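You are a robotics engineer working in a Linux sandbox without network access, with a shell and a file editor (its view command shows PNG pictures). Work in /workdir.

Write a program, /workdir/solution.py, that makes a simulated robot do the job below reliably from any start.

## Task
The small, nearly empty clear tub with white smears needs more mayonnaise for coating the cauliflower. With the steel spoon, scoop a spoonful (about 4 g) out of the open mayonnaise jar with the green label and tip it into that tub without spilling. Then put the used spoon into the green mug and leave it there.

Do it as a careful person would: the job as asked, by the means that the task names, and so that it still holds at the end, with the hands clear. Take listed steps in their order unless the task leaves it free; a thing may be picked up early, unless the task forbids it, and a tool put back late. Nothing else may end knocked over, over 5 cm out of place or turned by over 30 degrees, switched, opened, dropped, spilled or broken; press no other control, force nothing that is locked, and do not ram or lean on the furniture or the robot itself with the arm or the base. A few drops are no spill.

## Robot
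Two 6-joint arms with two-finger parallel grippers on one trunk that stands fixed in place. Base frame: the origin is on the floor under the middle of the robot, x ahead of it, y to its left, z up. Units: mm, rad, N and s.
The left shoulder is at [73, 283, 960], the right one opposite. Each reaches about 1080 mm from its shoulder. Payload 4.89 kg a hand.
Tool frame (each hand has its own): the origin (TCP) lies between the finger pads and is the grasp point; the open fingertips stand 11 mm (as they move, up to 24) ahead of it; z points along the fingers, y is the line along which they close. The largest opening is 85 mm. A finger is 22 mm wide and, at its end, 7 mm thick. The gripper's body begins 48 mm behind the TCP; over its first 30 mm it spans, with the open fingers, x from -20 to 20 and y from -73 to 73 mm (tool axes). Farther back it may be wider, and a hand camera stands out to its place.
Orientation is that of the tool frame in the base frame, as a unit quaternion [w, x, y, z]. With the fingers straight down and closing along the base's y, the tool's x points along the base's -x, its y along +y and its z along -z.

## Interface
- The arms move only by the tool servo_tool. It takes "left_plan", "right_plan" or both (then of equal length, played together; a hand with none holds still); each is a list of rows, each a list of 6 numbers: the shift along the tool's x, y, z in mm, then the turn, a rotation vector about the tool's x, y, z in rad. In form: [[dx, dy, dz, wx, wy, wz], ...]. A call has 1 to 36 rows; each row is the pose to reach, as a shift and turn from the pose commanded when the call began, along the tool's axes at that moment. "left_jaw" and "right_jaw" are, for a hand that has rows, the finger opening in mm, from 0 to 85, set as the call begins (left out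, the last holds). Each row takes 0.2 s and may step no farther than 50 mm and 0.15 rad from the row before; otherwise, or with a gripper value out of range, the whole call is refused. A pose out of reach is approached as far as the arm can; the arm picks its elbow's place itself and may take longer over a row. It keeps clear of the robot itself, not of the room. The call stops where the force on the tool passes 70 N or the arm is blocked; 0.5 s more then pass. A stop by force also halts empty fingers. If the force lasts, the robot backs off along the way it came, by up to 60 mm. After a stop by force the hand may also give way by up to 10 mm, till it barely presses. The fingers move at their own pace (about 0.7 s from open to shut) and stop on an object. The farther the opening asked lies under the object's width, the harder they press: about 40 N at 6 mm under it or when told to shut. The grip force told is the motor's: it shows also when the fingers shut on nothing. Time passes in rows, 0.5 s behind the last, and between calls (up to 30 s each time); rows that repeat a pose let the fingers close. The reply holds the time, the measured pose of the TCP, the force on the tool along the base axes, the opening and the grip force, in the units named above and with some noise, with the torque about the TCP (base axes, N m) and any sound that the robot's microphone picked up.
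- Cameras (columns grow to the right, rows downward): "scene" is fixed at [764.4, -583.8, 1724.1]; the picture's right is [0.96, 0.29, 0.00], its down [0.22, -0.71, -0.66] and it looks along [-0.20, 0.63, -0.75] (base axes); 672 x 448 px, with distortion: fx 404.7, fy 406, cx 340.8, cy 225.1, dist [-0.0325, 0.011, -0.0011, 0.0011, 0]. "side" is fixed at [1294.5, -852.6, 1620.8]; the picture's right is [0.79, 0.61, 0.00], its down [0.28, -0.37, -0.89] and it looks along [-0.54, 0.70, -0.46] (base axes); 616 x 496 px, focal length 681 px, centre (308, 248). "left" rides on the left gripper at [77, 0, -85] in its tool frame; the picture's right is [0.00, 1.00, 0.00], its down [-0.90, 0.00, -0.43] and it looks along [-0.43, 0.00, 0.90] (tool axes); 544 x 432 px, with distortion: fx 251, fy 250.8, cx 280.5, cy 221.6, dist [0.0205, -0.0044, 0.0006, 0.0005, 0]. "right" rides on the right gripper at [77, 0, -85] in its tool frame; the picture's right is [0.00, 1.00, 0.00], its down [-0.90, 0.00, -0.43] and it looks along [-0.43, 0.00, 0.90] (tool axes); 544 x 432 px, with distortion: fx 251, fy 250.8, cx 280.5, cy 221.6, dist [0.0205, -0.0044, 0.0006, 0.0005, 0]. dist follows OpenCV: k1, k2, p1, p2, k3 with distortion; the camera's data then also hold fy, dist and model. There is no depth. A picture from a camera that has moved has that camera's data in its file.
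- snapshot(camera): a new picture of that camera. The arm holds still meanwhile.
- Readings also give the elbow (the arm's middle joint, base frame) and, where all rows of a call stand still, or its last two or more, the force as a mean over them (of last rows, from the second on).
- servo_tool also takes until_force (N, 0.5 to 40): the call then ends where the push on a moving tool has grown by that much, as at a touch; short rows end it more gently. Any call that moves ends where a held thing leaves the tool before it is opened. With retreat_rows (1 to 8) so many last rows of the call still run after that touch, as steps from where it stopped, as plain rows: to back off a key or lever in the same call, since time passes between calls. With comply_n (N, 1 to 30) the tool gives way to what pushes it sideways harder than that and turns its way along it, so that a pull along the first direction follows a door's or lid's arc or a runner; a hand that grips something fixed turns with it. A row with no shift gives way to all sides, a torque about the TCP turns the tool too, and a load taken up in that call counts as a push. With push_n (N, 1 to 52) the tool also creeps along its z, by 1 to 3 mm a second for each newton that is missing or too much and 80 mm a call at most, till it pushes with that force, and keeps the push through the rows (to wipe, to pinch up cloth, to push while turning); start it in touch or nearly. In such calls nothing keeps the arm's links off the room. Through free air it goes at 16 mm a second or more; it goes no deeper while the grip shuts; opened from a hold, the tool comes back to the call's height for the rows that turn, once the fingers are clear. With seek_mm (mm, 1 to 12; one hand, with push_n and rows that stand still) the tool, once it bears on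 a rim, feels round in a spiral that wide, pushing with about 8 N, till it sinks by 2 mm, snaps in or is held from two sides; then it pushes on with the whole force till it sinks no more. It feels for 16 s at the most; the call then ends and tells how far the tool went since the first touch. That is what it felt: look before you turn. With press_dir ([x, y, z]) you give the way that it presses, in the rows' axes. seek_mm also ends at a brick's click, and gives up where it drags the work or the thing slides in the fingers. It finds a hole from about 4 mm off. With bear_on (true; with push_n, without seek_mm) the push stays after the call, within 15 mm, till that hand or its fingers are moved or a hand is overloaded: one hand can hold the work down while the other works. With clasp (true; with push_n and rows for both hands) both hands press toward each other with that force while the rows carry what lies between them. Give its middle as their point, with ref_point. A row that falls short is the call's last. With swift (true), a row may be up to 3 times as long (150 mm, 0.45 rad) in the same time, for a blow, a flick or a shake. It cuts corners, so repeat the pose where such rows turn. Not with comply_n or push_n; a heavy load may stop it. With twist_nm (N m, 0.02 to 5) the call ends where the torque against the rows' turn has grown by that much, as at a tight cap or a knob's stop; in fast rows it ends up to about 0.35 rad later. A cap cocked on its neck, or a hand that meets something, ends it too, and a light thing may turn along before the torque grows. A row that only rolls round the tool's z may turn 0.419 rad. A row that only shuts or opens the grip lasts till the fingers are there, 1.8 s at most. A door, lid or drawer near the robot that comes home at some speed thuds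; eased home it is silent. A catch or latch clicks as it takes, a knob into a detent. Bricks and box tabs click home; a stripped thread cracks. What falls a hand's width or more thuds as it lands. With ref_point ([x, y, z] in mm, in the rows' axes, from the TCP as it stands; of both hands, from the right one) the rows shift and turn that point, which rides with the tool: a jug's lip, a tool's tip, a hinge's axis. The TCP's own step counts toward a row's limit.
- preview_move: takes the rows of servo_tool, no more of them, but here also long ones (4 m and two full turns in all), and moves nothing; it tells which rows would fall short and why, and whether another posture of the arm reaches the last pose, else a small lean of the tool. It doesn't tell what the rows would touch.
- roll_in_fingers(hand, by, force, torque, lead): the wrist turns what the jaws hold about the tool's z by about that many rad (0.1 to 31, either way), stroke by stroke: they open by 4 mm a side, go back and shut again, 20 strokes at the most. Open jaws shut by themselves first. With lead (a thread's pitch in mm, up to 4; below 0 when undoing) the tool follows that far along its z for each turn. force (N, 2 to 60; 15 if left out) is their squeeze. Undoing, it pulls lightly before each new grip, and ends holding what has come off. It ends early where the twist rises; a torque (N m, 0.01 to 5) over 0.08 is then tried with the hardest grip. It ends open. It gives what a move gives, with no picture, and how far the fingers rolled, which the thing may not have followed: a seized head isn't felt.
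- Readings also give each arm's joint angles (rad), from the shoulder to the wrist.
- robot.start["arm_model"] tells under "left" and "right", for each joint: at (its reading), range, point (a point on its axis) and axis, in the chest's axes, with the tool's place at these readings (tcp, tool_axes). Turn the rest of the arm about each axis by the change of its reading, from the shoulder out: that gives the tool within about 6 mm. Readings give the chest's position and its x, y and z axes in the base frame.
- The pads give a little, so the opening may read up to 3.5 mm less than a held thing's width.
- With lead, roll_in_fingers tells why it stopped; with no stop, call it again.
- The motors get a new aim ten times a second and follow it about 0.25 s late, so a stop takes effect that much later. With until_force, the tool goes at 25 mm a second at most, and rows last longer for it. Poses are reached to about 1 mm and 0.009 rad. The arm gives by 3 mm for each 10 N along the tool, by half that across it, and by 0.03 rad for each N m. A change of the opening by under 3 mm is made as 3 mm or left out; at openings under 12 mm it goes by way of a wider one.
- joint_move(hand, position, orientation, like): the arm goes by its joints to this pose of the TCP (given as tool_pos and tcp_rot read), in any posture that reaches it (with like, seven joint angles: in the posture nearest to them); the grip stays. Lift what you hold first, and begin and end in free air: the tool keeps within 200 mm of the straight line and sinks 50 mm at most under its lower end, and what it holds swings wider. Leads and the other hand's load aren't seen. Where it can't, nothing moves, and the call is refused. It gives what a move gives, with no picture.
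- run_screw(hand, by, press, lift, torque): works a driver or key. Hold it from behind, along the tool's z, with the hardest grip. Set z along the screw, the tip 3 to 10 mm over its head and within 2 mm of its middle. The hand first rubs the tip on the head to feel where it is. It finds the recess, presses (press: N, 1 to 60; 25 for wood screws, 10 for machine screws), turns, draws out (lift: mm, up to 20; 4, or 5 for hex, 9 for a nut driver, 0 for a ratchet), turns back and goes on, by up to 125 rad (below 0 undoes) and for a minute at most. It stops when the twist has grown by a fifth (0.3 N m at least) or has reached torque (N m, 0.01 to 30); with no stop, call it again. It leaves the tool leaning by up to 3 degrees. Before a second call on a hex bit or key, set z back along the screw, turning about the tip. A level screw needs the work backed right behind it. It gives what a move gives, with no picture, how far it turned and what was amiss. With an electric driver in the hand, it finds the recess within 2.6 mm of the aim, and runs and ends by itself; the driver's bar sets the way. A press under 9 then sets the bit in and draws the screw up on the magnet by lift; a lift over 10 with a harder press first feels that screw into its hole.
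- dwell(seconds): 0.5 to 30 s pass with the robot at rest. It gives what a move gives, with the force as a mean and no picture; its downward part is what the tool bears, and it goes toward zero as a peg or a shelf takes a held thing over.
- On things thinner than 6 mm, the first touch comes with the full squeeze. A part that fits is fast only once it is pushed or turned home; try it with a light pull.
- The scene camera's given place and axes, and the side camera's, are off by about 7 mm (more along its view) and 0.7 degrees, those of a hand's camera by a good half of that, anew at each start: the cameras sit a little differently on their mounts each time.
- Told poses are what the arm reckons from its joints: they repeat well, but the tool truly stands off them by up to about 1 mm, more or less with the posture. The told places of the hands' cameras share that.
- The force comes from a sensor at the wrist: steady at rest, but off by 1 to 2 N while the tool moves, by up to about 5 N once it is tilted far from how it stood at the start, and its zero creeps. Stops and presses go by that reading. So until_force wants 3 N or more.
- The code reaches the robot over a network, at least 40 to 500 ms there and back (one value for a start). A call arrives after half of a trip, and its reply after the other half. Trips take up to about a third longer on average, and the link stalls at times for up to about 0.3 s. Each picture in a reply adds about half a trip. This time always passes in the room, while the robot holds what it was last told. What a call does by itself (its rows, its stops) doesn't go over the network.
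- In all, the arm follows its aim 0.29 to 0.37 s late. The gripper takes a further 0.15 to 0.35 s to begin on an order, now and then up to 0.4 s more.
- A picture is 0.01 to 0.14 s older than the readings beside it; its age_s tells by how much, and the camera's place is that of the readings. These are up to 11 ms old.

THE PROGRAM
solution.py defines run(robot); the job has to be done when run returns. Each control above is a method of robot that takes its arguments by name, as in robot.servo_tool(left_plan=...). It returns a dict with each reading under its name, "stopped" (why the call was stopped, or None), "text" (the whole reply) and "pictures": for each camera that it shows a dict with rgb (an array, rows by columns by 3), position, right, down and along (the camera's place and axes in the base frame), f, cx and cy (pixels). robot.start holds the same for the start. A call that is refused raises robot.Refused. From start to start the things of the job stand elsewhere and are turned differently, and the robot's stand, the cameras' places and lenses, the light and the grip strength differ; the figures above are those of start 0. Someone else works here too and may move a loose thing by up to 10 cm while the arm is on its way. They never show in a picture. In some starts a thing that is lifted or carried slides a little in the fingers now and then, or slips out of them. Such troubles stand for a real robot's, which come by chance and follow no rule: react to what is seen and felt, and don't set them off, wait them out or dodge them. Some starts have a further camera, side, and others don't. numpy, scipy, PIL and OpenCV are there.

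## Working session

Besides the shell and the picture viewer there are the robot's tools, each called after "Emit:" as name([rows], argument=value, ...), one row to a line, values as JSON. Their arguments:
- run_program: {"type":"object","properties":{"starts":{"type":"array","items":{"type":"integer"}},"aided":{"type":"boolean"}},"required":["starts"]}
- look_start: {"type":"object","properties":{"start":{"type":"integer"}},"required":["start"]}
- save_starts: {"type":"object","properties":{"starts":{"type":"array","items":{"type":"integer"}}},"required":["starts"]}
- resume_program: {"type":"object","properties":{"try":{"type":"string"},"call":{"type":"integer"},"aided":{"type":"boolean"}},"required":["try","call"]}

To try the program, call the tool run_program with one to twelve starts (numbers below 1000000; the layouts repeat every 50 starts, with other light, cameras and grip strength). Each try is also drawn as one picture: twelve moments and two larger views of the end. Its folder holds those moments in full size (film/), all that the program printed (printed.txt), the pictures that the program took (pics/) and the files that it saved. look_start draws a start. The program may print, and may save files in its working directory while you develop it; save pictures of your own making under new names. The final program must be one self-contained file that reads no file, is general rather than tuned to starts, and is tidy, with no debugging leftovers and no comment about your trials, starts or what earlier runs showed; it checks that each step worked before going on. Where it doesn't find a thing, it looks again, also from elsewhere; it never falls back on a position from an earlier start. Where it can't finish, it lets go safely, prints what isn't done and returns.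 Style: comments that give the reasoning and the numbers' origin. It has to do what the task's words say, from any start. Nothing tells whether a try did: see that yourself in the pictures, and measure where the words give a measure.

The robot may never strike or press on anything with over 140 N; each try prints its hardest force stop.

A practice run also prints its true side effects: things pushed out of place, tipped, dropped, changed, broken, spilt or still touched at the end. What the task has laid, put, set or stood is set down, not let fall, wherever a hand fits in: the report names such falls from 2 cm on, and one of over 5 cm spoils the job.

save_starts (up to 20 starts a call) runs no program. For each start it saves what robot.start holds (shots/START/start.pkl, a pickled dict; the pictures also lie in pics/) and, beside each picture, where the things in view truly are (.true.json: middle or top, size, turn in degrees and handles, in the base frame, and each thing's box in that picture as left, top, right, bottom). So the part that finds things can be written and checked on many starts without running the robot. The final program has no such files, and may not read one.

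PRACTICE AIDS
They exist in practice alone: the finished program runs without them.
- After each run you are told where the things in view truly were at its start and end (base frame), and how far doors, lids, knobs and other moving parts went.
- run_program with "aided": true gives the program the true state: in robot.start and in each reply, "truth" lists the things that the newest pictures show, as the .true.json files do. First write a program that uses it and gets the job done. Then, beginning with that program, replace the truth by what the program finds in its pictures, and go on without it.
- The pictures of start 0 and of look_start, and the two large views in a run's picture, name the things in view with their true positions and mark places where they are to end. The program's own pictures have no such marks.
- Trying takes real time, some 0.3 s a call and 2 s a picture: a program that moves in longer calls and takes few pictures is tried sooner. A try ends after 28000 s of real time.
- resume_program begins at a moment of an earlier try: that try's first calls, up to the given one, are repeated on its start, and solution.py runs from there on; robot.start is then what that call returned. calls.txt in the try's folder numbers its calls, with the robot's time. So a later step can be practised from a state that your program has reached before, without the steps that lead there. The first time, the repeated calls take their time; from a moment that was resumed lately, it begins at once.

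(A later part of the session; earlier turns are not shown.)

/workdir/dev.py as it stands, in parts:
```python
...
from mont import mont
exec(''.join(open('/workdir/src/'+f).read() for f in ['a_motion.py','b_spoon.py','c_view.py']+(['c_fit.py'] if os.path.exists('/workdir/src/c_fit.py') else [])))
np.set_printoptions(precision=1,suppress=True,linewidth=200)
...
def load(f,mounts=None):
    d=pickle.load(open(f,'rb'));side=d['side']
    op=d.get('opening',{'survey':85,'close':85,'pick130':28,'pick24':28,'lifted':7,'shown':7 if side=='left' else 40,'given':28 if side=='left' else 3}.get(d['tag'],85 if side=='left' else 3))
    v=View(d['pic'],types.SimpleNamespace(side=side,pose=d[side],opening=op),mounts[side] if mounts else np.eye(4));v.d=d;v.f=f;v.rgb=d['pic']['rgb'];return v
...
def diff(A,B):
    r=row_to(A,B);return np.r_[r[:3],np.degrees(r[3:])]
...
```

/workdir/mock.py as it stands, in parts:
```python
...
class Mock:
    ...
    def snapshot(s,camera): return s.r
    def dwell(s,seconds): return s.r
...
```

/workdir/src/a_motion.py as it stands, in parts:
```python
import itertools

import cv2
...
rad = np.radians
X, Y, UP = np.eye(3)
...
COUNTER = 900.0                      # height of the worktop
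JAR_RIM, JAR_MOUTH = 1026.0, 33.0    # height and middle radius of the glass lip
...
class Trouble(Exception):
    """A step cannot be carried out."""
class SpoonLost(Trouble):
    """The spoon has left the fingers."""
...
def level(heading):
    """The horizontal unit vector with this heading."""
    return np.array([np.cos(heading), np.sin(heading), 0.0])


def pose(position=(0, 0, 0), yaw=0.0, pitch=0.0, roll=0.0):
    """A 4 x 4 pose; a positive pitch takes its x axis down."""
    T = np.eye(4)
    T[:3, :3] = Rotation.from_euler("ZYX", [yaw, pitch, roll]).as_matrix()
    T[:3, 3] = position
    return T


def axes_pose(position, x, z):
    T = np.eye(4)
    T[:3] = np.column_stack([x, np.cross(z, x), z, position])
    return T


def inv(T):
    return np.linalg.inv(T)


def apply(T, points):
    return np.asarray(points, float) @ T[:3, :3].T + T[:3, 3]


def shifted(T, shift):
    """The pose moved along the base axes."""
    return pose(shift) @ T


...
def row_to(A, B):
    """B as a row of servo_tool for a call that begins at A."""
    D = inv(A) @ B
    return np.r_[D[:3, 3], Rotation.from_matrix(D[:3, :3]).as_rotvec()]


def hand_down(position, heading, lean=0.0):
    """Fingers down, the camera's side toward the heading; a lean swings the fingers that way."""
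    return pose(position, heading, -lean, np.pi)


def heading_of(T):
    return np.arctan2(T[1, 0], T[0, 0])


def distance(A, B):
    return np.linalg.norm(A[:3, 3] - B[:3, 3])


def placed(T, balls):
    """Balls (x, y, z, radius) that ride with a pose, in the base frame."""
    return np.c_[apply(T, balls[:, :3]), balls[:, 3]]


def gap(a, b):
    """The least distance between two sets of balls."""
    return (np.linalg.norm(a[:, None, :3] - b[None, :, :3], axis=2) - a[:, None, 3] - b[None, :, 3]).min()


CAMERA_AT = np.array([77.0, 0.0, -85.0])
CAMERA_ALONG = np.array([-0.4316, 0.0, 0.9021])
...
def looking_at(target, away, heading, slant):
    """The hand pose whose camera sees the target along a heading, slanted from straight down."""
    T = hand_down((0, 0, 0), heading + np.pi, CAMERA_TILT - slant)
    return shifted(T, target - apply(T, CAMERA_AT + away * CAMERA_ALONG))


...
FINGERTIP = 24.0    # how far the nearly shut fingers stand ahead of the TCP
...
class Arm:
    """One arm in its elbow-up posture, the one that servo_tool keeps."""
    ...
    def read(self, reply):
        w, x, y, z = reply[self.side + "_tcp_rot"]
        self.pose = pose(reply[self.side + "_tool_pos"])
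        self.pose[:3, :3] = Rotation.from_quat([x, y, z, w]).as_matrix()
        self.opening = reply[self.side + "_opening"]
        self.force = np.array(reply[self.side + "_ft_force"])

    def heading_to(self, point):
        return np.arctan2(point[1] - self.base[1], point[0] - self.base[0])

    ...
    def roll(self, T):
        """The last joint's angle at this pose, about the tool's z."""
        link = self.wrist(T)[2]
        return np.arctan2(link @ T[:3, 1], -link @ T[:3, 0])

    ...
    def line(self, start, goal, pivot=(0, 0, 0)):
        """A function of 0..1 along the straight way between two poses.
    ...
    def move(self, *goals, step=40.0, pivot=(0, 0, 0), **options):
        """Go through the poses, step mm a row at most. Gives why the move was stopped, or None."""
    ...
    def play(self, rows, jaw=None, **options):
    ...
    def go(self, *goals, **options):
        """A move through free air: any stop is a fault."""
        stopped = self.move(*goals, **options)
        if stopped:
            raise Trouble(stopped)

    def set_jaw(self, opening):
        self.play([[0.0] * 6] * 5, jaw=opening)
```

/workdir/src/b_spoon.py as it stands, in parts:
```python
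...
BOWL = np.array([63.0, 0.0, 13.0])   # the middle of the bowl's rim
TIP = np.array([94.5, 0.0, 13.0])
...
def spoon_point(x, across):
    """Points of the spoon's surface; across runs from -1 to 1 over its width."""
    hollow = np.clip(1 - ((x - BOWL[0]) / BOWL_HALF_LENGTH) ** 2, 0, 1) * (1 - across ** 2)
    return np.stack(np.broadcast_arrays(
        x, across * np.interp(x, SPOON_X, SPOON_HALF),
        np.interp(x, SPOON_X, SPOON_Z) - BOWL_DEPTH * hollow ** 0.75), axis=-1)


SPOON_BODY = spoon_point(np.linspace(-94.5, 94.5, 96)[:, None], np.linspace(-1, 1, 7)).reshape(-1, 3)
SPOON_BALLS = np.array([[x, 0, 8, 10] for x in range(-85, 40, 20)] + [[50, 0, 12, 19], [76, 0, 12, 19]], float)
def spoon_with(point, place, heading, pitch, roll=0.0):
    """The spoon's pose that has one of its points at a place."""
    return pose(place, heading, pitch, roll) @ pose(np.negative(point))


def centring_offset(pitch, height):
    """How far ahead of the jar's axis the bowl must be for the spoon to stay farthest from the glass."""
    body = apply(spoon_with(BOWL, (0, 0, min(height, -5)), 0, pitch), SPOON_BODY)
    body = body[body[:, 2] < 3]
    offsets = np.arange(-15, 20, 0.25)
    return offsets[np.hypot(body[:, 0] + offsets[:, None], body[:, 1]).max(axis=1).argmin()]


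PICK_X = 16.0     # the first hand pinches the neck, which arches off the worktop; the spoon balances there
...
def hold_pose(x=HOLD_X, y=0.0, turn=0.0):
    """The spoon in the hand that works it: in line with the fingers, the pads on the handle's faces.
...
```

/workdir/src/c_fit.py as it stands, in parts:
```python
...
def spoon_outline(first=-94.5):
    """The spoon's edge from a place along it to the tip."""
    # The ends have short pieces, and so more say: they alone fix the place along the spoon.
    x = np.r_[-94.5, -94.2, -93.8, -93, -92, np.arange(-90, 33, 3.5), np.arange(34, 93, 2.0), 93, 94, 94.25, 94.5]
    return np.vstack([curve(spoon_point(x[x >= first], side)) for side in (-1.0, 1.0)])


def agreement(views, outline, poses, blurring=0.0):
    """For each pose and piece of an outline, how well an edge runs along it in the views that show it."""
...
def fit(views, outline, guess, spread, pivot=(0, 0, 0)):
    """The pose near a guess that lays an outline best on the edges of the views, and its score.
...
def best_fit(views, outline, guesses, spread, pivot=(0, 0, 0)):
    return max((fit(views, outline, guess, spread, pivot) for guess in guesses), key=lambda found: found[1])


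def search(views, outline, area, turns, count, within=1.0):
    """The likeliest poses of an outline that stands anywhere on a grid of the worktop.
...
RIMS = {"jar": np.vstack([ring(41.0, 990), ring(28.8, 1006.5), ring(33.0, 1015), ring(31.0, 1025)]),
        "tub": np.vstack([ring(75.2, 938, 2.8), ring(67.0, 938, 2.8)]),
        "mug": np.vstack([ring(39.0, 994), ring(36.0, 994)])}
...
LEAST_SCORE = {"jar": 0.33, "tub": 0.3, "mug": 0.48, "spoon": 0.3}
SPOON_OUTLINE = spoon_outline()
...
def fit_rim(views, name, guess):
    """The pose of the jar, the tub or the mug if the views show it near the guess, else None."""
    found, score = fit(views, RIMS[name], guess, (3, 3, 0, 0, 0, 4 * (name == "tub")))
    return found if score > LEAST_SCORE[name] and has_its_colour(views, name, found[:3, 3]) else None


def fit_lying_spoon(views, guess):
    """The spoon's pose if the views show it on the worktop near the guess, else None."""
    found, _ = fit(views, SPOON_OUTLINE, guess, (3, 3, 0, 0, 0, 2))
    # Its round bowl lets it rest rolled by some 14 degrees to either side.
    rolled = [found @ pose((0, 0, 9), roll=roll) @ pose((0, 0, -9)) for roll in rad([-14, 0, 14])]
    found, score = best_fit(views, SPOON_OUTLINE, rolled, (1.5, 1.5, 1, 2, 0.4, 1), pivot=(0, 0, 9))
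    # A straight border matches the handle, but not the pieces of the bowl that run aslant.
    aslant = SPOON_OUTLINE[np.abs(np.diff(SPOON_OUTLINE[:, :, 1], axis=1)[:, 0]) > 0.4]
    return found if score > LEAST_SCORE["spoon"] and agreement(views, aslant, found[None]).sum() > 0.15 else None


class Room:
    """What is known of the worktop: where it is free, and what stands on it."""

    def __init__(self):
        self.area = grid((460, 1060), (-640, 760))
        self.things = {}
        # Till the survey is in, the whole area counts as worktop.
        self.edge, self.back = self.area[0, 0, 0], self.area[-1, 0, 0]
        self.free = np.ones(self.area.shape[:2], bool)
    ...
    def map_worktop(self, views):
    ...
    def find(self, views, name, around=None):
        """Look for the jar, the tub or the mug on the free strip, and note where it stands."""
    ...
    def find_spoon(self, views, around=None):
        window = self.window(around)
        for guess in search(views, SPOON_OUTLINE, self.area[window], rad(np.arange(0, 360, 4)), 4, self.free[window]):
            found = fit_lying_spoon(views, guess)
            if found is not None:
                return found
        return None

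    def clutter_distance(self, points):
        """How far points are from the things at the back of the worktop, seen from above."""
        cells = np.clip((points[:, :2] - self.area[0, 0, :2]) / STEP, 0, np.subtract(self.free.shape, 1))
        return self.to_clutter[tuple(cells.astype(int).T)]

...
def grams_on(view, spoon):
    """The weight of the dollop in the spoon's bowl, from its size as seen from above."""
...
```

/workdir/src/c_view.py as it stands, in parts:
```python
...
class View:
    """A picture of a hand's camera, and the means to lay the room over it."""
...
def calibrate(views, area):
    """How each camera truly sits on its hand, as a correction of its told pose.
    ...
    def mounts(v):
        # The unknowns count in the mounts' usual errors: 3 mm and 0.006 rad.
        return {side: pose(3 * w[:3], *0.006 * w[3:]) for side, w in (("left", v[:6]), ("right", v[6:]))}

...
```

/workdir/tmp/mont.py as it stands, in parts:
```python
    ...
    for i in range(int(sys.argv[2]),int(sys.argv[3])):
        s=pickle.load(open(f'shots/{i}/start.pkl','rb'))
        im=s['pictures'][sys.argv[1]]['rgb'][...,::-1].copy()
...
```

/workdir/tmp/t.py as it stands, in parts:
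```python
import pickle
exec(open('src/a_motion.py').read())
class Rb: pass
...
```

```bash
cd /workdir; python3 - <<'E'
s=open('src/c_fit.py').read()
old=s[s.index("    # A straight border matches the handle"):s.index("class Room:")]
s=s.replace(old,'''    return found if score > LEAST_SCORE["spoon"] else None


''')
s=s.replace('''        window = self.window(around)
        for guess in search(views, SPOON_OUTLINE, self.area[window], rad(np.arange(0, 360, 4)), 4, self.free[window]):
            found = fit_lying_spoon(views, guess)
            if found is not None:
''','''        """The pose of the lying spoon, or None."""
        window = self.window(around)
        # A straight border matches the handle, but not the pieces of the bowl that run aslant.
        aslant = SPOON_OUTLINE[np.abs(SPOON_OUTLINE[:, 1, 1] - SPOON_OUTLINE[:, 0, 1]) > 0.4]
        for guess in search(views, SPOON_OUTLINE, self.area[window], rad(np.arange(0, 360, 4)), 4, self.free[window]):
            found = fit_lying_spoon(views, guess)
            if found is not None and agreement(views, aslant, found[None]).sum() > 0.15:
''')
open('src/c_fit.py','w').write(s)
s=open('src/a_motion.py').read()
s=s.replace("import itertools\n","import contextlib\nimport itertools\n")
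open('src/a_motion.py','w').write(s)
E
cat > src/d_task.py <<'E'


# --------------------------------------------------------------------------- the job

PICK_JAW, TAKE_JAW = 28.0, 40.0
CARRY_HEIGHT = 7.0    # a pinch on the neck's edges is a weak hold, so the spoon stays close to the worktop
WANTED, TOLERANCE = 4.0, 0.7    # grams
# The scoop as pairs of the spoon's pitch and its bowl's height over the jar's rim, a row each. The
# bowl goes in steeply, as the narrow mouth demands, and flattens on the way up as soon as it can.
HOVER, IN_MOUTH = (56, 25), (56, -12)
DIG = ([(56, -22), (56, -32)] + [(56, -41)] * 8
       + [(pitch, 15 - pitch) for pitch in range(54, 39, -2)] + [(38, -22), (36, -19)])
RISE = [(33, -14), (30, -8), (27, 0), (24, 8), (21, 16)]
GRAMS_PER_MM = 0.8    # what a deeper dig adds
POURING = 80          # a dollop clings up to a pitch of about 60 degrees
DOLLOP = np.array([72.0, 0.0, 10.0])


class Job:
    def __init__(self, robot):
        self.robot = robot
        self.left, self.right = Arm(robot, "left"), Arm(robot, "right")
        self.mounts = {"left": np.eye(4), "right": np.eye(4)}
        self.room = Room()
        self.spoon = None    # the spoon's pose when it last lay on the worktop
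        self.grip = None     # its pose in the hand that holds it
        self.loaded = self.served = self.put_away = False

    def look(self, arm):
        reply = self.robot.snapshot(camera=arm.side)
        arm.read(reply)
        return View(reply["pictures"][arm.side], arm, self.mounts[arm.side])

    def hand_for(self, spoon):
        return spoon @ inv(self.grip)

    # ----------------------------------------------------------------- keeping clear

    def other(self, arm):
        return self.left if arm is self.right else self.right

    def body(self, arm, T):
        """An arm at a pose as balls, with the spoon if it holds it."""
        balls = arm.balls(T, strict=False)
        return np.vstack([balls, placed(T @ self.grip, SPOON_BALLS)]) if arm.holding else balls

    def clearance(self, arm, poses, obstacles=(), low=False):
        """The least gap of an arm at these poses from the room and from further sets of balls."""
        least = np.inf
        for T in poses:
            balls = arm.balls(T)
            if balls is None:
                return -np.inf
            least = min([least, self.room.gap(balls, low)] + [gap(balls, others) for others in obstacles])
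        return least

    @staticmethod
    def rest_pose(arm):
        return hand_down((520, -430 * arm.mirror, 1250), np.pi)

    def travel(self, arm, goal, **options):
        """Go to a pose by the plainest way that clears everything."""
        start, other = arm.pose, self.body(self.other(arm), self.other(arm).pose)

        def margin(stops):
            lines = [arm.line(a, b) for a, b in zip([start] + stops, stops)]
            poses = [line(t) for line in lines for t in np.linspace(0.1, 1, 10)]
            least = self.clearance(arm, poses, [other])
            if arm.holding:
                spoon = np.vstack([placed(T @ self.grip, SPOON_BALLS) for T in poses])
                least = min(least, self.room.gap(spoon), gap(spoon, other))
            return least

        def raised(T, height):
            return shifted(T, max(0, height - T[2, 3]) * UP)
        ways = [[goal]]
        for height in (1070, 1120, 1200):
            ways += [[raised(start, height), goal], [raised(goal, height), goal],
                     [raised(start, height), raised(goal, height), goal]]
        if not (arm.holding and self.loaded):
            rest = self.rest_pose(arm)
            ways += [[rest, goal], [raised(start, 1150), rest, raised(goal, 1150), goal]]
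        best, best_margin = None, -2.0
        for stops in ways:
            found = margin(stops)
            if found > best_margin + 2:
                best, best_margin = stops, found
            if found > 15:
                break
        if best is None:
            raise Trouble("no clear way for the %s arm" % arm.side)
        arm.go(*best, **options)

    def rest(self, arm):
        if distance(arm.pose, self.rest_pose(arm)) > 20:
            self.travel(arm, self.rest_pose(arm))

    def make_way(self, spoons):
        """The left hand draws back as far as it must for the right to take the spoon through these poses."""
        left = self.left
        bodies = [self.body(self.right, self.hand_for(S)) for S in spoons]
        for back in (0, 70, 140):
            T = left.pose @ pose((0, 0, -back))
            if self.clearance(left, [T], bodies) > 25:
                return left.go(T) if back else None
        return self.rest(left)

    def view_of(self, arm, target, away, turn, slant=15):
        """A picture of the target from a clear pose as near to the wished one as can be, or None."""
        other = self.body(self.other(arm), self.other(arm).pose)
        choices = itertools.product((0, -20, 20, -40, 40, -60, 60, -90, 90), (0, 10, -10, 20, 30), (0, 40, 90))
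        for more_turn, more_slant, farther in sorted(choices, key=lambda c: abs(c[0]) + 2.5 * abs(c[1]) + c[2]):
            T = looking_at(target, away + farther, arm.heading_to(target) + rad(turn + more_turn), rad(slant + more_slant))
            if self.clearance(arm, [T], [other]) > 25:
                self.travel(arm, T, jaw=85)
                return self.look(arm)
        return None

    def views_of(self, arm, target, away, turns):
        views = [self.view_of(arm, target, away, turn) for turn in turns]
        return [view for view in views if view]

    # ----------------------------------------------------------------- finding things

    def sweep(self, sign):
        """Both hands look along their halves of the worktop, turned a little each time."""
        views = []
        self.rest(self.left)
        for arm, stations in ((self.right, (30, -90, -210, -330, -450)), (self.left, (80, 200, 320, 440, 560))):
            for k, y in enumerate(stations):
                far = (k + (sign < 0)) % 2
                turn = np.pi + sign * rad(22) * (-1) ** k * arm.mirror
                self.travel(arm, hand_down((650 + 70 * far, y, 1185 - 25 * far), turn, -rad(12) * far), jaw=85)
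                views.append(self.look(arm))
        return views

    def survey(self):
        """Map the worktop and find all four things, from a second set of places if need be."""
        views = []
        for sign in (1, -1):
            views += self.sweep(sign)
            if self.spoon is None and sign > 0:
                self.mounts = calibrate(views, self.room.area)
                for view in views:
                    view.pose = view.told @ self.mounts[view.side]
                self.room.map_worktop(views)
            missing = [name for name in ("mug", "jar", "tub") if not self.room.find(views, name)]
            spoon = self.room.find_spoon(views)
            if spoon is not None and not missing:
                self.spoon = spoon
                return
        raise Trouble("cannot find the " + " and the ".join(missing or ["spoon"]))

    def find_spoon(self):
        """Look round the spoon's last place, then from higher up, then everywhere."""
        around = np.r_[self.spoon[:2, 3], COUNTER]
        for away, turns in ((240, (-45, 45)), (330, (0, -70, 70))):
            found = self.room.find_spoon(self.views_of(self.left, around, away, turns), around)
            if found is not None:
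                self.spoon = found
                return
        self.survey()

    def still_there(self, name):
        """A last look with the spoon's hand; a thing that has been moved is found again."""
        right, room = self.right, self.room
        view = self.look(right)
        seen = fit_rim([view], name, room.things[name])
        # One view places a rim to 3 mm.
        if seen is not None and distance(seen, room.things[name]) < 5:
            return True
        self.find_again(name)
        return False

    def find_again(self, name):
        """Lift the spoon clear and look for a thing round its last place, till it has been seen from close by."""
        right, room = self.right, self.room
        self.rest(self.left)
        views = []
        for _ in range(3):
            right.go(shifted(right.pose, 60 * UP), step=20)
            before = room.place(name)
            views = views[:1] + self.views_of(self.left, before + 80 * UP, 250, (-45, 45))
            views.insert(0, self.look(right))
            self.rest(self.left)
            if room.find(views, name, before) and (name != "jar" or np.linalg.norm(room.place(name) - before) < 30):
                return
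        raise Trouble("cannot find the %s again" % name)

    # ----------------------------------------------------------------- picking up

    def pick_pose(self):
        """Fingers astride the neck with their tips on the worktop, and the hand clear of the rest."""
        place = np.r_[apply(self.spoon, spoon_point(PICK_X, 0.0))[:2], COUNTER]
        choices = itertools.product((0, np.pi), rad([0, -15, 15, -30, 30]), rad([0, -8, 8, -16, 16]))
        best, best_gap = None, 0.0
        for turn, lean, sway in sorted(choices, key=lambda c: 0.1 * c[0] + abs(c[1]) + 3 * abs(c[2])):
            T = pose(yaw=heading_of(self.spoon), roll=sway) @ hand_down((0, 0, 0), turn, lean)
            corners = apply(T, [[x, y, FINGERTIP] for x in (-11, 11) for y in (-21, 21)])
            T = shifted(T, place - apply(T, (0, 0, FINGERTIP - 8)) * (1, 1, 0) - corners[:, 2].min() * UP)
            found = self.clearance(self.left, [shifted(T, h * UP) for h in (0, 40, 80, 130)], low=True)
            if found > best_gap + 3:
                best, best_gap = T, found
            if found > 15:
                break
        if best is None:
            raise Trouble("the left hand cannot get at the spoon")
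        return best

    def pick_up(self):
        """The left hand pinches the spoon's neck, with a look at two heights on the way down."""
        left, low = self.left, self.pick_pose()
        self.travel(left, shifted(low, 130 * UP), jaw=PICK_JAW)
        for next_height in (24, 8):
            seen = fit_lying_spoon([self.look(left)], self.spoon)
            if seen is None:
                raise SpoonLost("the spoon is not where it was")
            neck = spoon_point(PICK_X, 0.0)
            low = shifted(low, (apply(seen, neck) - apply(self.spoon, neck)) * (1, 1, 0))
            self.spoon = seen
            left.go(shifted(low, next_height * UP), step=next_height)
        # The fingertips feel for the worktop, and then stand just off it.
        left.move(shifted(low, -4 * UP), step=3, until_force=4)
        if left.pose[2, 3] > low[2, 3] + 4:
            raise SpoonLost("the fingers came down on something")
        left.go(shifted(left.pose, 3.5 * UP))
        left.set_jaw(0)
        if not 3 < left.opening < 13:
            raise SpoonLost("the fingers missed the spoon")
        self.grip = inv(left.pose) @ self.spoon
        self.grip[1, 3] -= apply(self.grip, spoon_point(PICK_X, 0.0))[1]    # the pads centre the neck
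        left.holding = True
        left.go(shifted(left.pose, CARRY_HEIGHT * UP), step=4)

    # ----------------------------------------------------------------- handing over

    @staticmethod
    def side_view(spoon):
        """The right hand's pose whose camera sees the spoon's profile."""
        swung = spoon @ pose((-10, 0, 8), yaw=rad(35)) @ axes_pose((0, 0, 0), -Y, X)
        return swung @ pose(-CAMERA_AT - 215 * CAMERA_ALONG)

    def can_take(self, spoon, margin):
        """Whether the right hand gets at the handle of the spoon that the left holds in this pose."""
        taker, giver = spoon @ inv(hold_pose()), self.hand_for(spoon)
        takes = [taker, taker @ pose((0, 0, -70)), self.side_view(spoon)]
        return (self.clearance(self.right, takes) > margin
                and self.clearance(self.left, [giver, giver @ pose((0, 0, -70))]) > margin / 2
                and self.clearance(self.right, takes, [self.left.balls(giver)]) > 2)

    def meetings(self):
        """Poses to offer the spoon in, nearest first: bowl low over free worktop, handle up toward the right hand."""
        here, room = apply(self.left.pose @ self.grip, (0, 0, 0)), self.room

        def cost(choice):
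            x, y, turn, pitch = choice
            return np.hypot(room.edge + x - here[0], y - here[1]) + 2 * abs(x - 135) + 2 * abs(turn - 10) + 10 * pitch
        choices = itertools.product((135, 165, 105, 195), range(560, -200, -40), (10, 35, -15, 60), (28, 38))
        for x, y, turn, pitch in sorted(choices, key=cost):
            place = (room.edge + x, y, COUNTER)
            spoon = pose(place, self.right.heading_to(place) + rad(turn), rad(pitch))
            spoon = shifted(spoon, (COUNTER + 10 - apply(spoon, SPOON_BODY)[:, 2].min()) * UP)
            balls = placed(spoon, SPOON_BALLS)
            if room.gap(balls, low=True) > 30 and room.clutter_distance(balls).min() > 35 and self.can_take(spoon, 20):
                yield spoon

    def low_way(self, goal):
        """The left hand's poses that glide the level spoon to the goal's place and heading, or None."""
        left, room = self.left, self.room
        start = left.pose @ self.grip
        here, there = start[:3, 3], np.r_[goal[:2, 3], start[2, 3]]
        short = (heading_of(goal) - heading_of(start) + np.pi) % (2 * np.pi) - np.pi

        def room_for(spoon):
            body = apply(spoon, SPOON_BODY[::3])
            return min(12, room.gap(np.c_[body, np.zeros(len(body))], low=True), room.clutter_distance(body).min())
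        # The turn can go either way round, and before, with or after the shift.
        for turn, (shifting, turning) in itertools.product(
                (short, short - 2 * np.pi * np.sign(short)),
                (((0, 1), (0, 1)), ((0, 1, 1), (0, 0, 1)), ((0, 0, 1), (0, 1, 1)))):
            count = 2 * int(max(np.linalg.norm(there - here) / 25, abs(turn) / 0.12) + 1)
            knots, parts = np.linspace(0, 1, len(shifting)), np.linspace(0, 1, count + 1)
            spoons = [pose(here + shift * (there - here), turn * turned) @ pose(-here) @ start
                      for shift, turned in zip(np.interp(parts, knots, shifting), np.interp(parts, knots, turning))]
            hands = [self.hand_for(S) for S in spoons]
            if (np.abs(np.diff([left.roll(T) for T in hands])).max() < 1
                    and min(map(room_for, spoons[1::2])) > room_for(start) - 1
                    and self.clearance(left, hands[1::2], low=True) > min(10, self.clearance(left, hands[:1], low=True) - 1)):
                return hands[2::2]
        return None

    def offer(self):
        """The left hand brings the spoon to where the right can take it. Gives the spoon's pose."""
        left, found = self.left, []
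        for spoon in itertools.islice(self.meetings(), 25):
            found.append(spoon)
            way = self.low_way(spoon)
            if way:
                left.go(*way)
                left.go(self.hand_for(spoon), step=10, pivot=apply(self.grip, BOWL))
                return spoon
        if not found:
            raise Trouble("no place where both hands reach the spoon")
        left.go(shifted(left.pose, 30 * UP), step=15)
        self.travel(left, shifted(self.hand_for(found[0]), 25 * UP), step=25)
        left.go(self.hand_for(found[0]), step=10)
        return found[0]

    def measure_pinch(self):
        """Both cameras show how the spoon sits in the left hand, in which it may have swung. Gives its pose."""
        left = self.left
        views = [self.look(left), self.look(self.right)]
        pivot = apply(inv(self.grip), (0, 0, 12))
        guesses = [left.pose @ self.grip @ pose(pivot, pitch=swing) @ pose(-pivot) for swing in rad([0, -12, 12, 24, -24])]
        spoon, _ = best_fit(views, SPOON_OUTLINE, guesses, (3, 1.5, 3, 8, 5, 1.5), pivot)
        spoon, score = fit(views, SPOON_OUTLINE, spoon, (1.5, 1, 1.5, 3, 1.5, 1), pivot)
        if score < LEAST_SCORE["spoon"]:
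            raise SpoonLost("cannot see how the spoon sits in the left hand")
        self.grip = inv(left.pose) @ spoon
        return spoon

    def hand_over(self):
        """The right hand takes the handle's end in line with its fingers, which makes the spoon a long tool."""
        left, right = self.left, self.right
        offered = self.offer()
        self.travel(right, self.side_view(offered), jaw=TAKE_JAW)
        spoon = self.measure_pinch()
        if not self.can_take(spoon, 8):
            left.go(self.hand_for(offered), step=10, pivot=apply(self.grip, BOWL))
            spoon = self.measure_pinch()
            if not self.can_take(spoon, 4):
                raise SpoonLost("the spoon hangs askew in the left hand")
        taker = spoon @ inv(hold_pose())
        self.travel(right, taker @ pose((0, 0, -70)))
        right.go(taker, step=15)
        right.set_jaw(0)
        if not 1.5 < right.opening < 6:
            raise SpoonLost("the right hand missed the handle")
        left.holding = False
        left.set_jaw(PICK_JAW)
        self.grip, right.holding = hold_pose(), True
        left.go(left.pose @ pose((0, 0, -70)), step=20)
        self.rest(left)
        right.go(shifted(right.pose, 50 * UP), step=15)

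    def release(self):
        """Both hands let go and draw back; a spoon that is still held is first set down."""
        for arm in (self.right, self.left):
            if not arm.holding and arm.opening < PICK_JAW - 2:
                arm.set_jaw(PICK_JAW)
        if not self.right.holding and self.right.pose[2, 3] < 1100:
            self.right.go(self.right.pose @ pose((0, 0, -70)), step=20)
        for arm in (self.right, self.left):
            if arm.holding:
                spoon = arm.pose @ self.grip
                pitch = 0 if arm is self.left else rad(25)
                spoon = spoon_with(BOWL, np.r_[apply(spoon, BOWL)[:2], COUNTER + 30], heading_of(spoon), pitch)
                arm.holding = False
                arm.move(self.hand_for(spoon), self.hand_for(shifted(spoon, -25 * UP)), step=5, until_force=4)
                arm.set_jaw(PICK_JAW)
                arm.go(arm.pose @ pose((0, 0, -70)), step=20)
        if self.left.pose[2, 3] < 1040:
            self.left.go(shifted(self.left.pose, (1040 - self.left.pose[2, 3]) * UP), step=25)

    # ----------------------------------------------------------------- working with the spoon

    def view_bowl(self):
        """The left camera looks into the bowl, which also shows how the spoon sits. Gives the grams on it."""
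        right = self.right
        outline = spoon_outline(first=-40)
        for turn in (-40, 10, -80):
            spoon = right.pose @ self.grip
            view = self.view_of(self.left, apply(spoon, DOLLOP), 150, turn)
            if view is None:
                continue
            # Between the pads the spoon can only shift and turn in its own plane.
            pivot = apply(inv(self.grip), (0, 0, 0))
            guesses = [spoon @ pose(pivot, yaw) @ pose(-pivot) for yaw in rad([0, -6, 6])]
            spoon, score = best_fit([view], outline, guesses, (4, 2, 0.3, 1, 0.2, 2), pivot)
            self.debug = spoon, score, view
            if score > LEAST_SCORE["spoon"]:
                tool = inv(spoon) @ right.pose
                self.grip = hold_pose(*tool[:2, 3], np.arctan2(tool[1, 2], tool[0, 2]))
                return grams_on(view, spoon)
        raise Trouble("cannot see the spoon's bowl")

    def working_heading(self, name, way):
        """The spoon's heading at which the right arm best clears everything on a way."""
        best, best_gap = None, 0.0
        for turn in rad([0, -15, 15, -30, 30, -45, 45]):
            heading = self.right.heading_to(self.room.place(name)) + turn
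            found = self.clearance(self.right, [self.hand_for(S) for S in way(heading)])
            if found > best_gap + 3:
                best, best_gap = heading, found
            if found > 25:
                break
        if best is None:
            raise Trouble("the %s is out of the right arm's reach" % name)
        return best

    def steer(self, *spoons, **options):
        """Take the spoon through these poses, its bowl on straight lines. Gives why it stopped, or None."""
        self.make_way(spoons)
        return self.right.move(*map(self.hand_for, spoons), pivot=apply(self.grip, BOWL), **options)

    def bring(self, spoon):
        """Take the spoon across the worktop and down into a pose."""
        right = self.right
        if distance(right.pose @ self.grip, spoon) > 5:
            self.rest(self.left)
            right.go(shifted(right.pose, 20 * UP), step=10)
            self.travel(right, self.hand_for(shifted(spoon, 20 * UP)), step=20)
        self.steer(spoon, step=10)

    def in_jar(self, heading, pitch, height):
        place = self.room.place("jar") + (JAR_RIM - COUNTER + height) * UP
        return spoon_with(BOWL, place + centring_offset(rad(pitch), height) * level(heading), heading, rad(pitch))

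    def over_jar(self, heading):
        """The bowl nearly level just over the mouth, so that drips go back in."""
        return spoon_with(DOLLOP, self.room.place("jar") + (JAR_RIM - COUNTER + 22) * UP, heading, rad(18))

    def dig(self, heading, depth):
        """One stroke through the mayonnaise, some mm deeper than usual. False if the jar was not in its place."""
        right = self.right
        self.steer(self.in_jar(heading, *HOVER), step=20)
        if not self.still_there("jar"):
            return False
        stroke = ([self.in_jar(heading, pitch, height - depth) for pitch, height in DIG]
                  + [self.in_jar(heading, *step) for step in RISE] + [self.over_jar(heading)])
        self.make_way(stroke[::4] + stroke[-1:])
        if self.steer(self.in_jar(heading, *IN_MOUTH), step=5, until_force=5):
            self.steer(self.in_jar(heading, *HOVER), step=10)
            self.find_again("jar")
            return False
        self.loaded = True
        stopped = right.play([row_to(right.pose, self.hand_for(S)).tolist() for S in stroke + stroke[-1:]])
        if stopped:
            raise Trouble(stopped)
        return True

    def tip_back(self, heading):
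        self.steer(self.in_jar(heading, 58, 20), self.in_jar(heading, POURING, 5), step=15)
        self.robot.dwell(seconds=3)
        self.loaded = False
        self.steer(self.in_jar(heading, 58, 20), self.over_jar(heading), step=15)

    def scoop(self):
        """Dig till the spoon holds a dollop of the right size; a wrong one goes back into the jar."""
        depth = 0.0
        for attempt in range(10):
            heading = self.working_heading("jar", lambda h: [self.over_jar(h), self.in_jar(h, *DIG[2]), self.in_jar(h, *DIG[-1]),
                                                             self.in_jar(h, *RISE[2]), self.in_jar(h, POURING, 5)])
            self.bring(self.over_jar(heading))
            self.view_bowl()
            if not self.dig(heading, depth):
                continue
            grams = self.view_bowl()
            if abs(grams - WANTED) < TOLERANCE + 0.1 * attempt:
                return
            self.tip_back(heading)
            depth = np.clip(depth + 0.8 * np.clip((WANTED - grams) / GRAMS_PER_MM, -4, 4), -8, 6)
        raise Trouble("cannot get a spoonful of the right size")

    def over_tub(self, heading):
        """The way down into the tub and on to pouring, with the tip over its middle."""
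        middle = self.room.place("tub") + 5 * level(heading)
        return [spoon_with(TIP, middle + height * UP, heading, rad(pitch))
                for pitch, height in ((15, 140), (25, 85), (45, 45), (POURING, 28))]

    def tip_out(self):
        """The dollop must be on the spoon over the tub, and gone from it after pouring there."""
        for _ in range(5):
            high, shown, *pour = self.over_tub(self.working_heading("tub", self.over_tub))
            self.bring(high)
            self.steer(shown, step=15)
            if not self.still_there("tub"):
                continue
            if self.view_bowl() < 1.5:
                print("The dollop was lost on the way to the tub.")
                self.loaded = False
                return
            self.steer(pour[0], step=10)
            if not self.still_there("tub"):
                continue
            for wait in (3, 8, 15):
                self.steer(*pour, step=10)
                self.robot.dwell(seconds=wait)
                self.served = True
                self.steer(pour[0], shown, step=15)
                if self.view_bowl() < 1.5:
                    self.loaded = False
                    return
            self.served = False
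            raise Trouble("the dollop sticks to the spoon")
        raise Trouble("the tub does not stay in its place")

    def in_mug(self, heading, pitch, height, ahead):
        return spoon_with(TIP, self.room.place("mug") + height * UP + ahead * level(heading), heading, rad(pitch))

    def into_mug(self, heading):
        """The way in, steep, with the tip going to the far side of the bottom."""
        return [self.in_mug(heading, *step) for step in ((45, 140, 5), (72, 115, 5), (72, 60, 10), (70, 20, 18))]

    def stands_in_mug(self, heading):
        """Whether the handle shows over the mug's rim, leaning the way it was left."""
        handle = SPOON_OUTLINE[SPOON_OUTLINE[:, 0, 0] < 20]
        guesses = [self.in_mug(heading + turn, 55, 10, 22) for turn in rad([0, -20, 20])]
        for turn in (0, 50, -50):
            view = self.view_of(self.right, self.room.place("mug") + 110 * UP, 220, turn)
            self.debug = best_fit([view], handle, guesses, (3, 3, 2, 8, 3, 4), TIP) + (view,)
            if view and self.debug[1] > LEAST_SCORE["spoon"]:
                return True
        return False

    def put_in_mug(self):
        """Stand the spoon's tip on the mug's bottom, lean the handle toward the rim and let go."""
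        right = self.right
        for _ in range(5):
            heading = self.working_heading("mug", self.into_mug)
            high, above, *inside = self.into_mug(heading)
            self.bring(high)
            self.steer(above, step=25)
            if not self.still_there("mug"):
                continue
            self.steer(*inside, self.in_mug(heading, 70, -5, 18), step=5, until_force=4)
            height = apply(right.pose @ self.grip, TIP)[2] - COUNTER
            if height > 25:
                self.steer(above, step=10)
                self.find_again("mug")
                continue
            self.steer(self.in_mug(heading, 62, height + 2, 18), step=6)
            right.holding = False
            right.set_jaw(TAKE_JAW)
            right.go(right.pose @ pose((0, 0, -110)), step=15)
            if not self.stands_in_mug(heading):
                raise SpoonLost("the spoon does not show in the mug")
            self.put_away = True
            return
        raise Trouble("cannot get the spoon into the mug")

    # ----------------------------------------------------------------- the whole

    def work(self):
        """Do what is still to do; where the spoon gets away, find it and take it again."""
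        self.survey()
        for _ in range(12):
            try:
                self.rest(self.right)
                self.pick_up()
                self.hand_over()
                for _ in range(3):
                    if not self.served:
                        self.scoop()
                        self.tip_out()
                self.put_in_mug()
                return
            except SpoonLost as lost:
                print("Taking the spoon again: %s." % lost)
                self.loaded = False
                self.release()
                self.rest(self.right)
                self.find_spoon()
        raise Trouble("cannot keep hold of the spoon")


def run(robot):
    job = Job(robot)
    try:
        job.work()
    except (Trouble, robot.Refused) as trouble:
        print("Stopped: %s." % trouble)
        raise
    for arm in (job.left, job.right):
        job.rest(arm)
E
python3 tmp/clear.py | tail -30; cat tmp/clear.py
```

```text
       -8   -14   -20   -24   -28   -32   -36   -40   -46   -52
24     3.2   1.5  -5.8 -12.5 -25.4 -45.3 -61.0 -74.3 -87.2 -97.6
28     3.9   3.7  -0.8  -5.3 -11.1 -19.1 -32.9 -46.5 -63.7 -76.4
32     5.3   4.8   3.0  -0.2  -4.7  -9.5 -15.1 -26.2 -41.5 -56.4
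36     6.8   6.0   5.1   3.0  -0.5  -4.0  -8.5 -12.1 -23.0 -37.9
40     8.1   7.3   7.1   6.1   3.9   0.6  -2.9  -6.4 -11.7 -21.3
44     9.1   8.7   8.6   8.2   6.3   4.1   1.8  -1.6  -5.8 -10.9
48    10.5  10.0  10.0  10.0   8.9   7.6   5.4   2.4  -0.8  -4.8
52    11.2  11.2  11.2  11.2  11.2  10.2   8.3   6.1   3.2  -0.6
58    11.2  11.2  11.2  11.2  11.2  11.2  11.2  11.0   8.6   5.8
64    11.2  11.2  11.2  11.2  11.2  11.2  11.2  11.2  11.2  10.6
70    11.2  11.2  11.2  11.2  11.2  11.2  11.2  11.2  11.2  11.2
exec(''.join(open('src/'+f).read() for f in ['a_motion.py','b_spoon.py']))
hs=[-8,-14,-20,-24,-28,-32,-36,-40,-46,-52]
print('   ',*['%5d'%h for h in hs])
for p in (24,28,32,36,40,44,48,52,58,64,70):
    row=[]
    for h in hs:
        b=apply(spoon_with(BOWL,(centring_offset(rad(p),h),0,h),0,rad(p)),SPOON_BODY);b=b[b[:,2]<3]
        row.append(31-np.hypot(b[:,0],b[:,1]).max())
    print(p,' ',*['%5.1f'%r for r in row])
```

```bash
cd /workdir; python3 - <<'E'
import json,glob
for i in (1,2,4,9):
    T={}
    for f in glob.glob(f'shots/{i}/pics/*.true.json'):
        for t in json.load(open(f))['things']: T[t['name']]=t
    print(i,[(n,t['centre'],t['size']) for n,t in T.items()] if i==1 else [(n,t['centre'][0]) for n,t in T.items()])
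E
```

```text
1 [('spoon', [750.0, 533.0, 909.0], [189.0, 39.0, 18.0]), ('vegan mayonnaise jar', [679.0, 182.0, 963.0], [84.0, 84.0, 126.0]), ('mayonnaise tub', [716.0, -35.0, 920.0], [152.0, 149.0, 40.0]), ('mug', [660.0, -267.0, 947.0], [116.0, 78.0, 95.0])]
2 [('spoon', 692.0), ('vegan mayonnaise jar', 817.0), ('mayonnaise tub', 749.0), ('mug', 778.0)]
4 [('spoon', 665.0), ('vegan mayonnaise jar', 618.0), ('mayonnaise tub', 662.0), ('mug', 702.0)]
9 [('spoon', 709.0), ('vegan mayonnaise jar', 821.0), ('mayonnaise tub', 731.0), ('mug', 695.0)]
```

```bash
cd /workdir; cat > mock.py <<'E'
import pickle,json,glob,sys,io,contextlib,traceback,time,types
exec(''.join(open('src/'+f).read() for f in ['a_motion.py','b_spoon.py','c_view.py','c_fit.py','d_task.py']))
NAMES={'jar':'vegan mayonnaise jar','tub':'mayonnaise tub','mug':'mug','spoon':'spoon'}
class Mock:
    class Refused(Exception): pass
    def __init__(s,i,rng,jit):
        s.start=pickle.load(open(f'shots/{i}/start.pkl','rb'))
        T={}
        for f in glob.glob(f'shots/{i}/pics/*.true.json'):
            for t in json.load(open(f))['things']: T[t['name']]=t
        xs=[(T[n]['centre'][0],min(T[n]['size'][:2])/2) for n in NAMES.values()]
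        lo=min(x-r for x,r in xs);hi=max(x+r for x,r in xs)
        s.edge=np.clip(578,hi+25-335,lo);s.back=s.edge+335
        if jit:
            T['spoon']['yaw']=rng.uniform(-180,180)
            n=rng.choice(list(NAMES.values())+['spoon']*4)
            for k in range(100):
                a=rng.uniform(0,7);c=np.array(T[n]['centre'])+rng.uniform(50,100)*level(a)
                if all(np.linalg.norm((c-T[m]['centre'])[:2])>(max(T[m]['size'][:2])+max(T[n]['size'][:2]))/2 for m in NAMES.values() if m!=n) and s.edge+45<c[0]<s.back-110:
                    T[n]['centre']=list(c);break
        s.T=T;s.r=dict(s.start)
        s.arms={h:Arm(s,h) for h in ('left','right')};s.rows=0;s.bad=[];s.mingap=1e9;s.log=[]
    def dwell(s,seconds): return s.r
    def servo_tool(s,**k):
        for h,A in s.arms.items():
            if h+'_plan' in k:
                prev=np.zeros(6);pT=A.pose;s.r['stopped']=None
                O=s.arms['left' if h=='right' else 'right'];assert len(k[h+'_plan'])<=36
                for row in k[h+'_plan']:
                    row=np.array(row);D=pose(row[:3]);D[:3,:3]=Rotation.from_rotvec(row[3:]).as_matrix();T=A.pose@D
                    st=row_to(pT,T)
                    assert np.linalg.norm(st[:3])<50 and np.linalg.norm(st[3:])<0.15,st
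                    if A.balls(T) is None or abs(A.roll(T)-A.roll(pT))>1: s.bad.append((h,T[:3,3].round(),[f.name for f in traceback.extract_stack()[3:-3]]))
                    s.mingap=min(s.mingap,gap(A.balls(T,False),O.balls(O.pose,False)))
                    pT=T;s.rows+=1
                s.rows+=3
                A.pose=T;s.r[h+'_tool_pos']=list(T[:3,3]);x,y,z,w=Rotation.from_matrix(T[:3,:3]).as_quat();s.r[h+'_tcp_rot']=[w,x,y,z]
                if h+'_jaw' in k: s.r[h+'_opening']=max(k[h+'_jaw'],7 if h=='left' else 3)
        return s.r
Job.look=lambda s,arm:1
def survey(s):
    m=s.robot;s.sweep(1)
    if int(sys.argv[1])==3: s.sweep(-1)
    R=s.room;R.edge,R.back=m.edge,m.back;R.to_clutter=np.maximum(0,m.back-15-R.area[...,0])
    for n in RIMS:
        t=m.T[NAMES[n]];c=np.r_[t['centre'][:2],900.]
        R.things[n]=pose(c-(n=='mug')*18.5*level(rad(t['yaw'])))
    t=m.T['spoon'];s.spoon=pose(np.r_[t['centre'][:2],900],rad(t['yaw']))
    if int(sys.argv[1])>=2: s.robot.log.append(len(s.views_of(s.left,s.spoon[:3,3],240,(-45,45))))
Job.survey=survey
fit_lying_spoon=lambda v,g:g
def fit_rim(v,n,g):
    if int(sys.argv[1])==2 and n not in seen: seen.add(n);return None
    return g
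Room.find=lambda s,v,n,a:True
fit=lambda v,o,g,*a,**k:(g,1)
def grams_on(v,S):
    job=J[0];job.n=getattr(job,'n',0)+1
    return 0 if job.served or not job.loaded else (2 if job.n<3 else 4)
lw=Job.low_way
def low_way(s,g):
    w=lw(s,g);s.robot.log.append(len(w) if w else '-');return w
Job.low_way=low_way
rng=np.random.default_rng(int(sys.argv[1]));J=[0]
init=Job.__init__
def ini(s,r): init(s,r);J[0]=s
Job.__init__=ini
for i in range(40):
    seen=set()
    m=Mock(i,rng,int(sys.argv[1]));o=io.StringIO();t=time.time()
    try:
        with contextlib.redirect_stdout(o): run(m)
        e=''
    except Exception as x: e=repr(x)+str([f.name+':%d'%f.lineno for f in traceback.extract_tb(x.__traceback__)[2:]])
    print(i,'%.0fs cpu %.1f gap %.0f'%(m.rows*.2,time.time()-t,m.mingap),*m.log,e,m.bad[:1] or '',o.getvalue()[:100].strip())
E
python3 mock.py 0 > tmp/mock0.txt & python3 mock.py 2 > tmp/mock2.txt; wait; cat tmp/mock0.txt | cut -c1-250; echo; cat tmp/mock2.txt | cut -c1-250
```

```text
0 190s cpu 1.7 gap 26 -   
1 40s cpu 0.5 gap 269 Trouble('no place where both hands reach the spoon')['work:1246', 'hand_over:1020', 'offer:998']  Stopped: no place where both hands reach the spoon.
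2 69s cpu 0.6 gap 55 29 Trouble("the jar is out of the right arm's reach")['work:1249', 'scoop:1147', 'working_heading:1093']  Stopped: the jar is out of the right arm's reach.
3 175s cpu 1.5 gap 35 - 19   
4 178s cpu 1.9 gap 25 - - - - - - - -   
5 185s cpu 1.3 gap 31 18   
6 178s cpu 1.4 gap 26 16   
7 188s cpu 1.7 gap 37 - -   
8 184s cpu 1.2 gap 46 12   
9 64s cpu 0.5 gap 55 9 Trouble("the jar is out of the right arm's reach")['work:1249', 'scoop:1147', 'working_heading:1093']  Stopped: the jar is out of the right arm's reach.
10 184s cpu 1.4 gap 25 32   
11 78s cpu 0.9 gap 55 - - Trouble("the jar is out of the right arm's reach")['work:1249', 'scoop:1147', 'working_heading:1093']  Stopped: the jar is out of the right arm's reach.
12 182s cpu 1.2 gap 44 6   
13 64s cpu 0.5 gap 55 10 Trouble("the jar is out of the right arm's reach")['work:1249', 'scoop:1147', 'working_heading:1093']  Stopped: the jar is out of the right arm's reach.
14 179s cpu 1.2 gap 26 15   
15 176s cpu 1.2 gap 29 10   
16 191s cpu 1.3 gap 31 - 30   
17 186s cpu 1.2 gap 26 33   
18 183s cpu 1.3 gap 34 36   
19 45s cpu 0.8 gap 288 - - Trouble('no clear way for the right arm')['work:1246', 'hand_over:1021', 'travel:786']  Stopped: no clear way for the right arm.
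20 196s cpu 1.3 gap 45 41   
21 64s cpu 0.4 gap 55 - 5 Trouble("the jar is out of the right arm's reach")['work:1249', 'scoop:1147', 'working_heading:1093']  Stopped: the jar is out of the right arm's reach.
22 65s cpu 0.4 gap 55 4 Trouble("the jar is out of the right arm's reach")['work:1249', 'scoop:1147', 'working_heading:1093']  Stopped: the jar is out of the right arm's reach.
23 181s cpu 1.1 gap 36 7   
24 184s cpu 1.1 gap 35 7   
25 184s cpu 1.2 gap 45 6   
26 180s cpu 1.1 gap 31 5   
27 184s cpu 1.4 gap 34 - 45   
28 180s cpu 1.2 gap 29 20   
29 69s cpu 0.5 gap 55 33 Trouble("the jar is out of the right arm's reach")['work:1249', 'scoop:1147', 'working_heading:1093']  Stopped: the jar is out of the right arm's reach.
30 179s cpu 1.2 gap 27 4   
31 176s cpu 1.6 gap 25 - - - -   
32 189s cpu 1.4 gap 27 36   
33 193s cpu 1.9 gap 25 - - - - - - -   
34 192s cpu 1.4 gap 31 36   
35 63s cpu 0.6 gap 55 20 Trouble("the jar is out of the right arm's reach")['work:1249', 'scoop:1147', 'working_heading:1093']  Stopped: the jar is out of the right arm's reach.
36 190s cpu 1.4 gap 34 37   
37 179s cpu 1.6 gap 37 - - -   
38 65s cpu 0.5 gap 55 18 Trouble("the jar is out of the right arm's reach")['work:1249', 'scoop:1147', 'working_heading:1093']  Stopped: the jar is out of the right arm's reach.
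39 64s cpu 0.5 gap 50 14 Trouble("the jar is out of the right arm's reach")['work:1249', 'scoop:1147', 'working_heading:1093']  Stopped: the jar is out of the right arm's reach.

0 219s cpu 1.7 gap 26 2 35   
1 47s cpu 0.6 gap 269 2 Trouble('no place where both hands reach the spoon')['work:1246', 'hand_over:1020', 'offer:998']  Stopped: no place where both hands reach the spoon.
2 73s cpu 0.6 gap 55 2 - 22 Trouble("the jar is out of the right arm's reach")['work:1249', 'scoop:1147', 'working_heading:1093']  Stopped: the jar is out of the right arm's reach.
3 215s cpu 2.1 gap 28 2 - 27   
4 223s cpu 2.3 gap 26 2 - - - - -   
5 227s cpu 1.7 gap 26 2 38   
6 221s cpu 1.7 gap 20 2 45   
7 228s cpu 2.0 gap 26 2 - -   
8 222s cpu 1.6 gap 18 2 29   
9 72s cpu 0.5 gap 55 2 4 Trouble("the jar is out of the right arm's reach")['work:1249', 'scoop:1147', 'working_heading:1093']  Stopped: the jar is out of the right arm's reach.
10 217s cpu 1.7 gap 25 2 5   
11 85s cpu 0.9 gap 55 2 - - Trouble("the jar is out of the right arm's reach")['work:1249', 'scoop:1147', 'working_heading:1093']  Stopped: the jar is out of the right arm's reach.
12 218s cpu 1.4 gap 21 2 13   
13 72s cpu 0.5 gap 55 2 5 Trouble("the jar is out of the right arm's reach")['work:1249', 'scoop:1147', 'working_heading:1093']  Stopped: the jar is out of the right arm's reach.
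14 216s cpu 1.5 gap 26 2 4   
15 218s cpu 1.4 gap 29 2 5   
16 217s cpu 1.5 gap 19 2 19   
17 216s cpu 1.4 gap 29 2 20   
18 219s cpu 1.6 gap 28 2 20   
19 49s cpu 0.8 gap 288 2 - - Trouble('no clear way for the right arm')['work:1246', 'hand_over:1021', 'travel:786']  Stopped: no clear way for the right arm.
20 234s cpu 1.7 gap 31 2 - - 44   
21 72s cpu 0.5 gap 55 2 - 17 Trouble("the jar is out of the right arm's reach")['work:1249', 'scoop:1147', 'working_heading:1093']  Stopped: the jar is out of the right arm's reach.
22 72s cpu 0.5 gap 55 2 12 Trouble("the jar is out of the right arm's reach")['work:1249', 'scoop:1147', 'working_heading:1093']  Stopped: the jar is out of the right arm's reach.
23 213s cpu 1.5 gap 19 2 39   
24 218s cpu 1.3 gap 18 2 12   
25 220s cpu 1.4 gap 25 2 6   
26 223s cpu 1.6 gap 21 2 18   
27 215s cpu 1.9 gap 28 2 - 32   
28 71s cpu 0.6 gap 44 2 27 Trouble("the jar is out of the right arm's reach")['work:1249', 'scoop:1147', 'working_heading:1093'] [('right', array([ 637.,  480., 1030.]), ['hand_over', 'go'])] Stopped: the jar is out of the right arm's reach.
29 71s cpu 0.6 gap 55 2 6 Trouble("the jar is out of the right arm's reach")['work:1249', 'scoop:1147', 'working_heading:1093']  Stopped: the jar is out of the right arm's reach.
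30 218s cpu 1.6 gap 19 2 5   
31 214s cpu 2.2 gap 25 2 - - - -   
32 218s cpu 1.8 gap 22 2 17   
33 218s cpu 2.4 gap 25 2 - - - - - - -   
34 207s cpu 1.5 gap 38 2 29   
35 70s cpu 0.6 gap 55 2 12 Trouble("the jar is out of the right arm's reach")['work:1249', 'scoop:1147', 'working_heading:1093']  Stopped: the jar is out of the right arm's reach.
36 205s cpu 1.4 gap 34 2 7   
37 213s cpu 1.9 gap 27 2 - - -   
38 71s cpu 0.5 gap 55 2 2 Trouble("the jar is out of the right arm's reach")['work:1249', 'scoop:1147', 'working_heading:1093']  Stopped: the jar is out of the right arm's reach.
39 74s cpu 0.6 gap 50 2 34 Trouble("the jar is out of the right arm's reach")['work:1249', 'scoop:1147', 'working_heading:1093']  Stopped: the jar is out of the right arm's reach.
```

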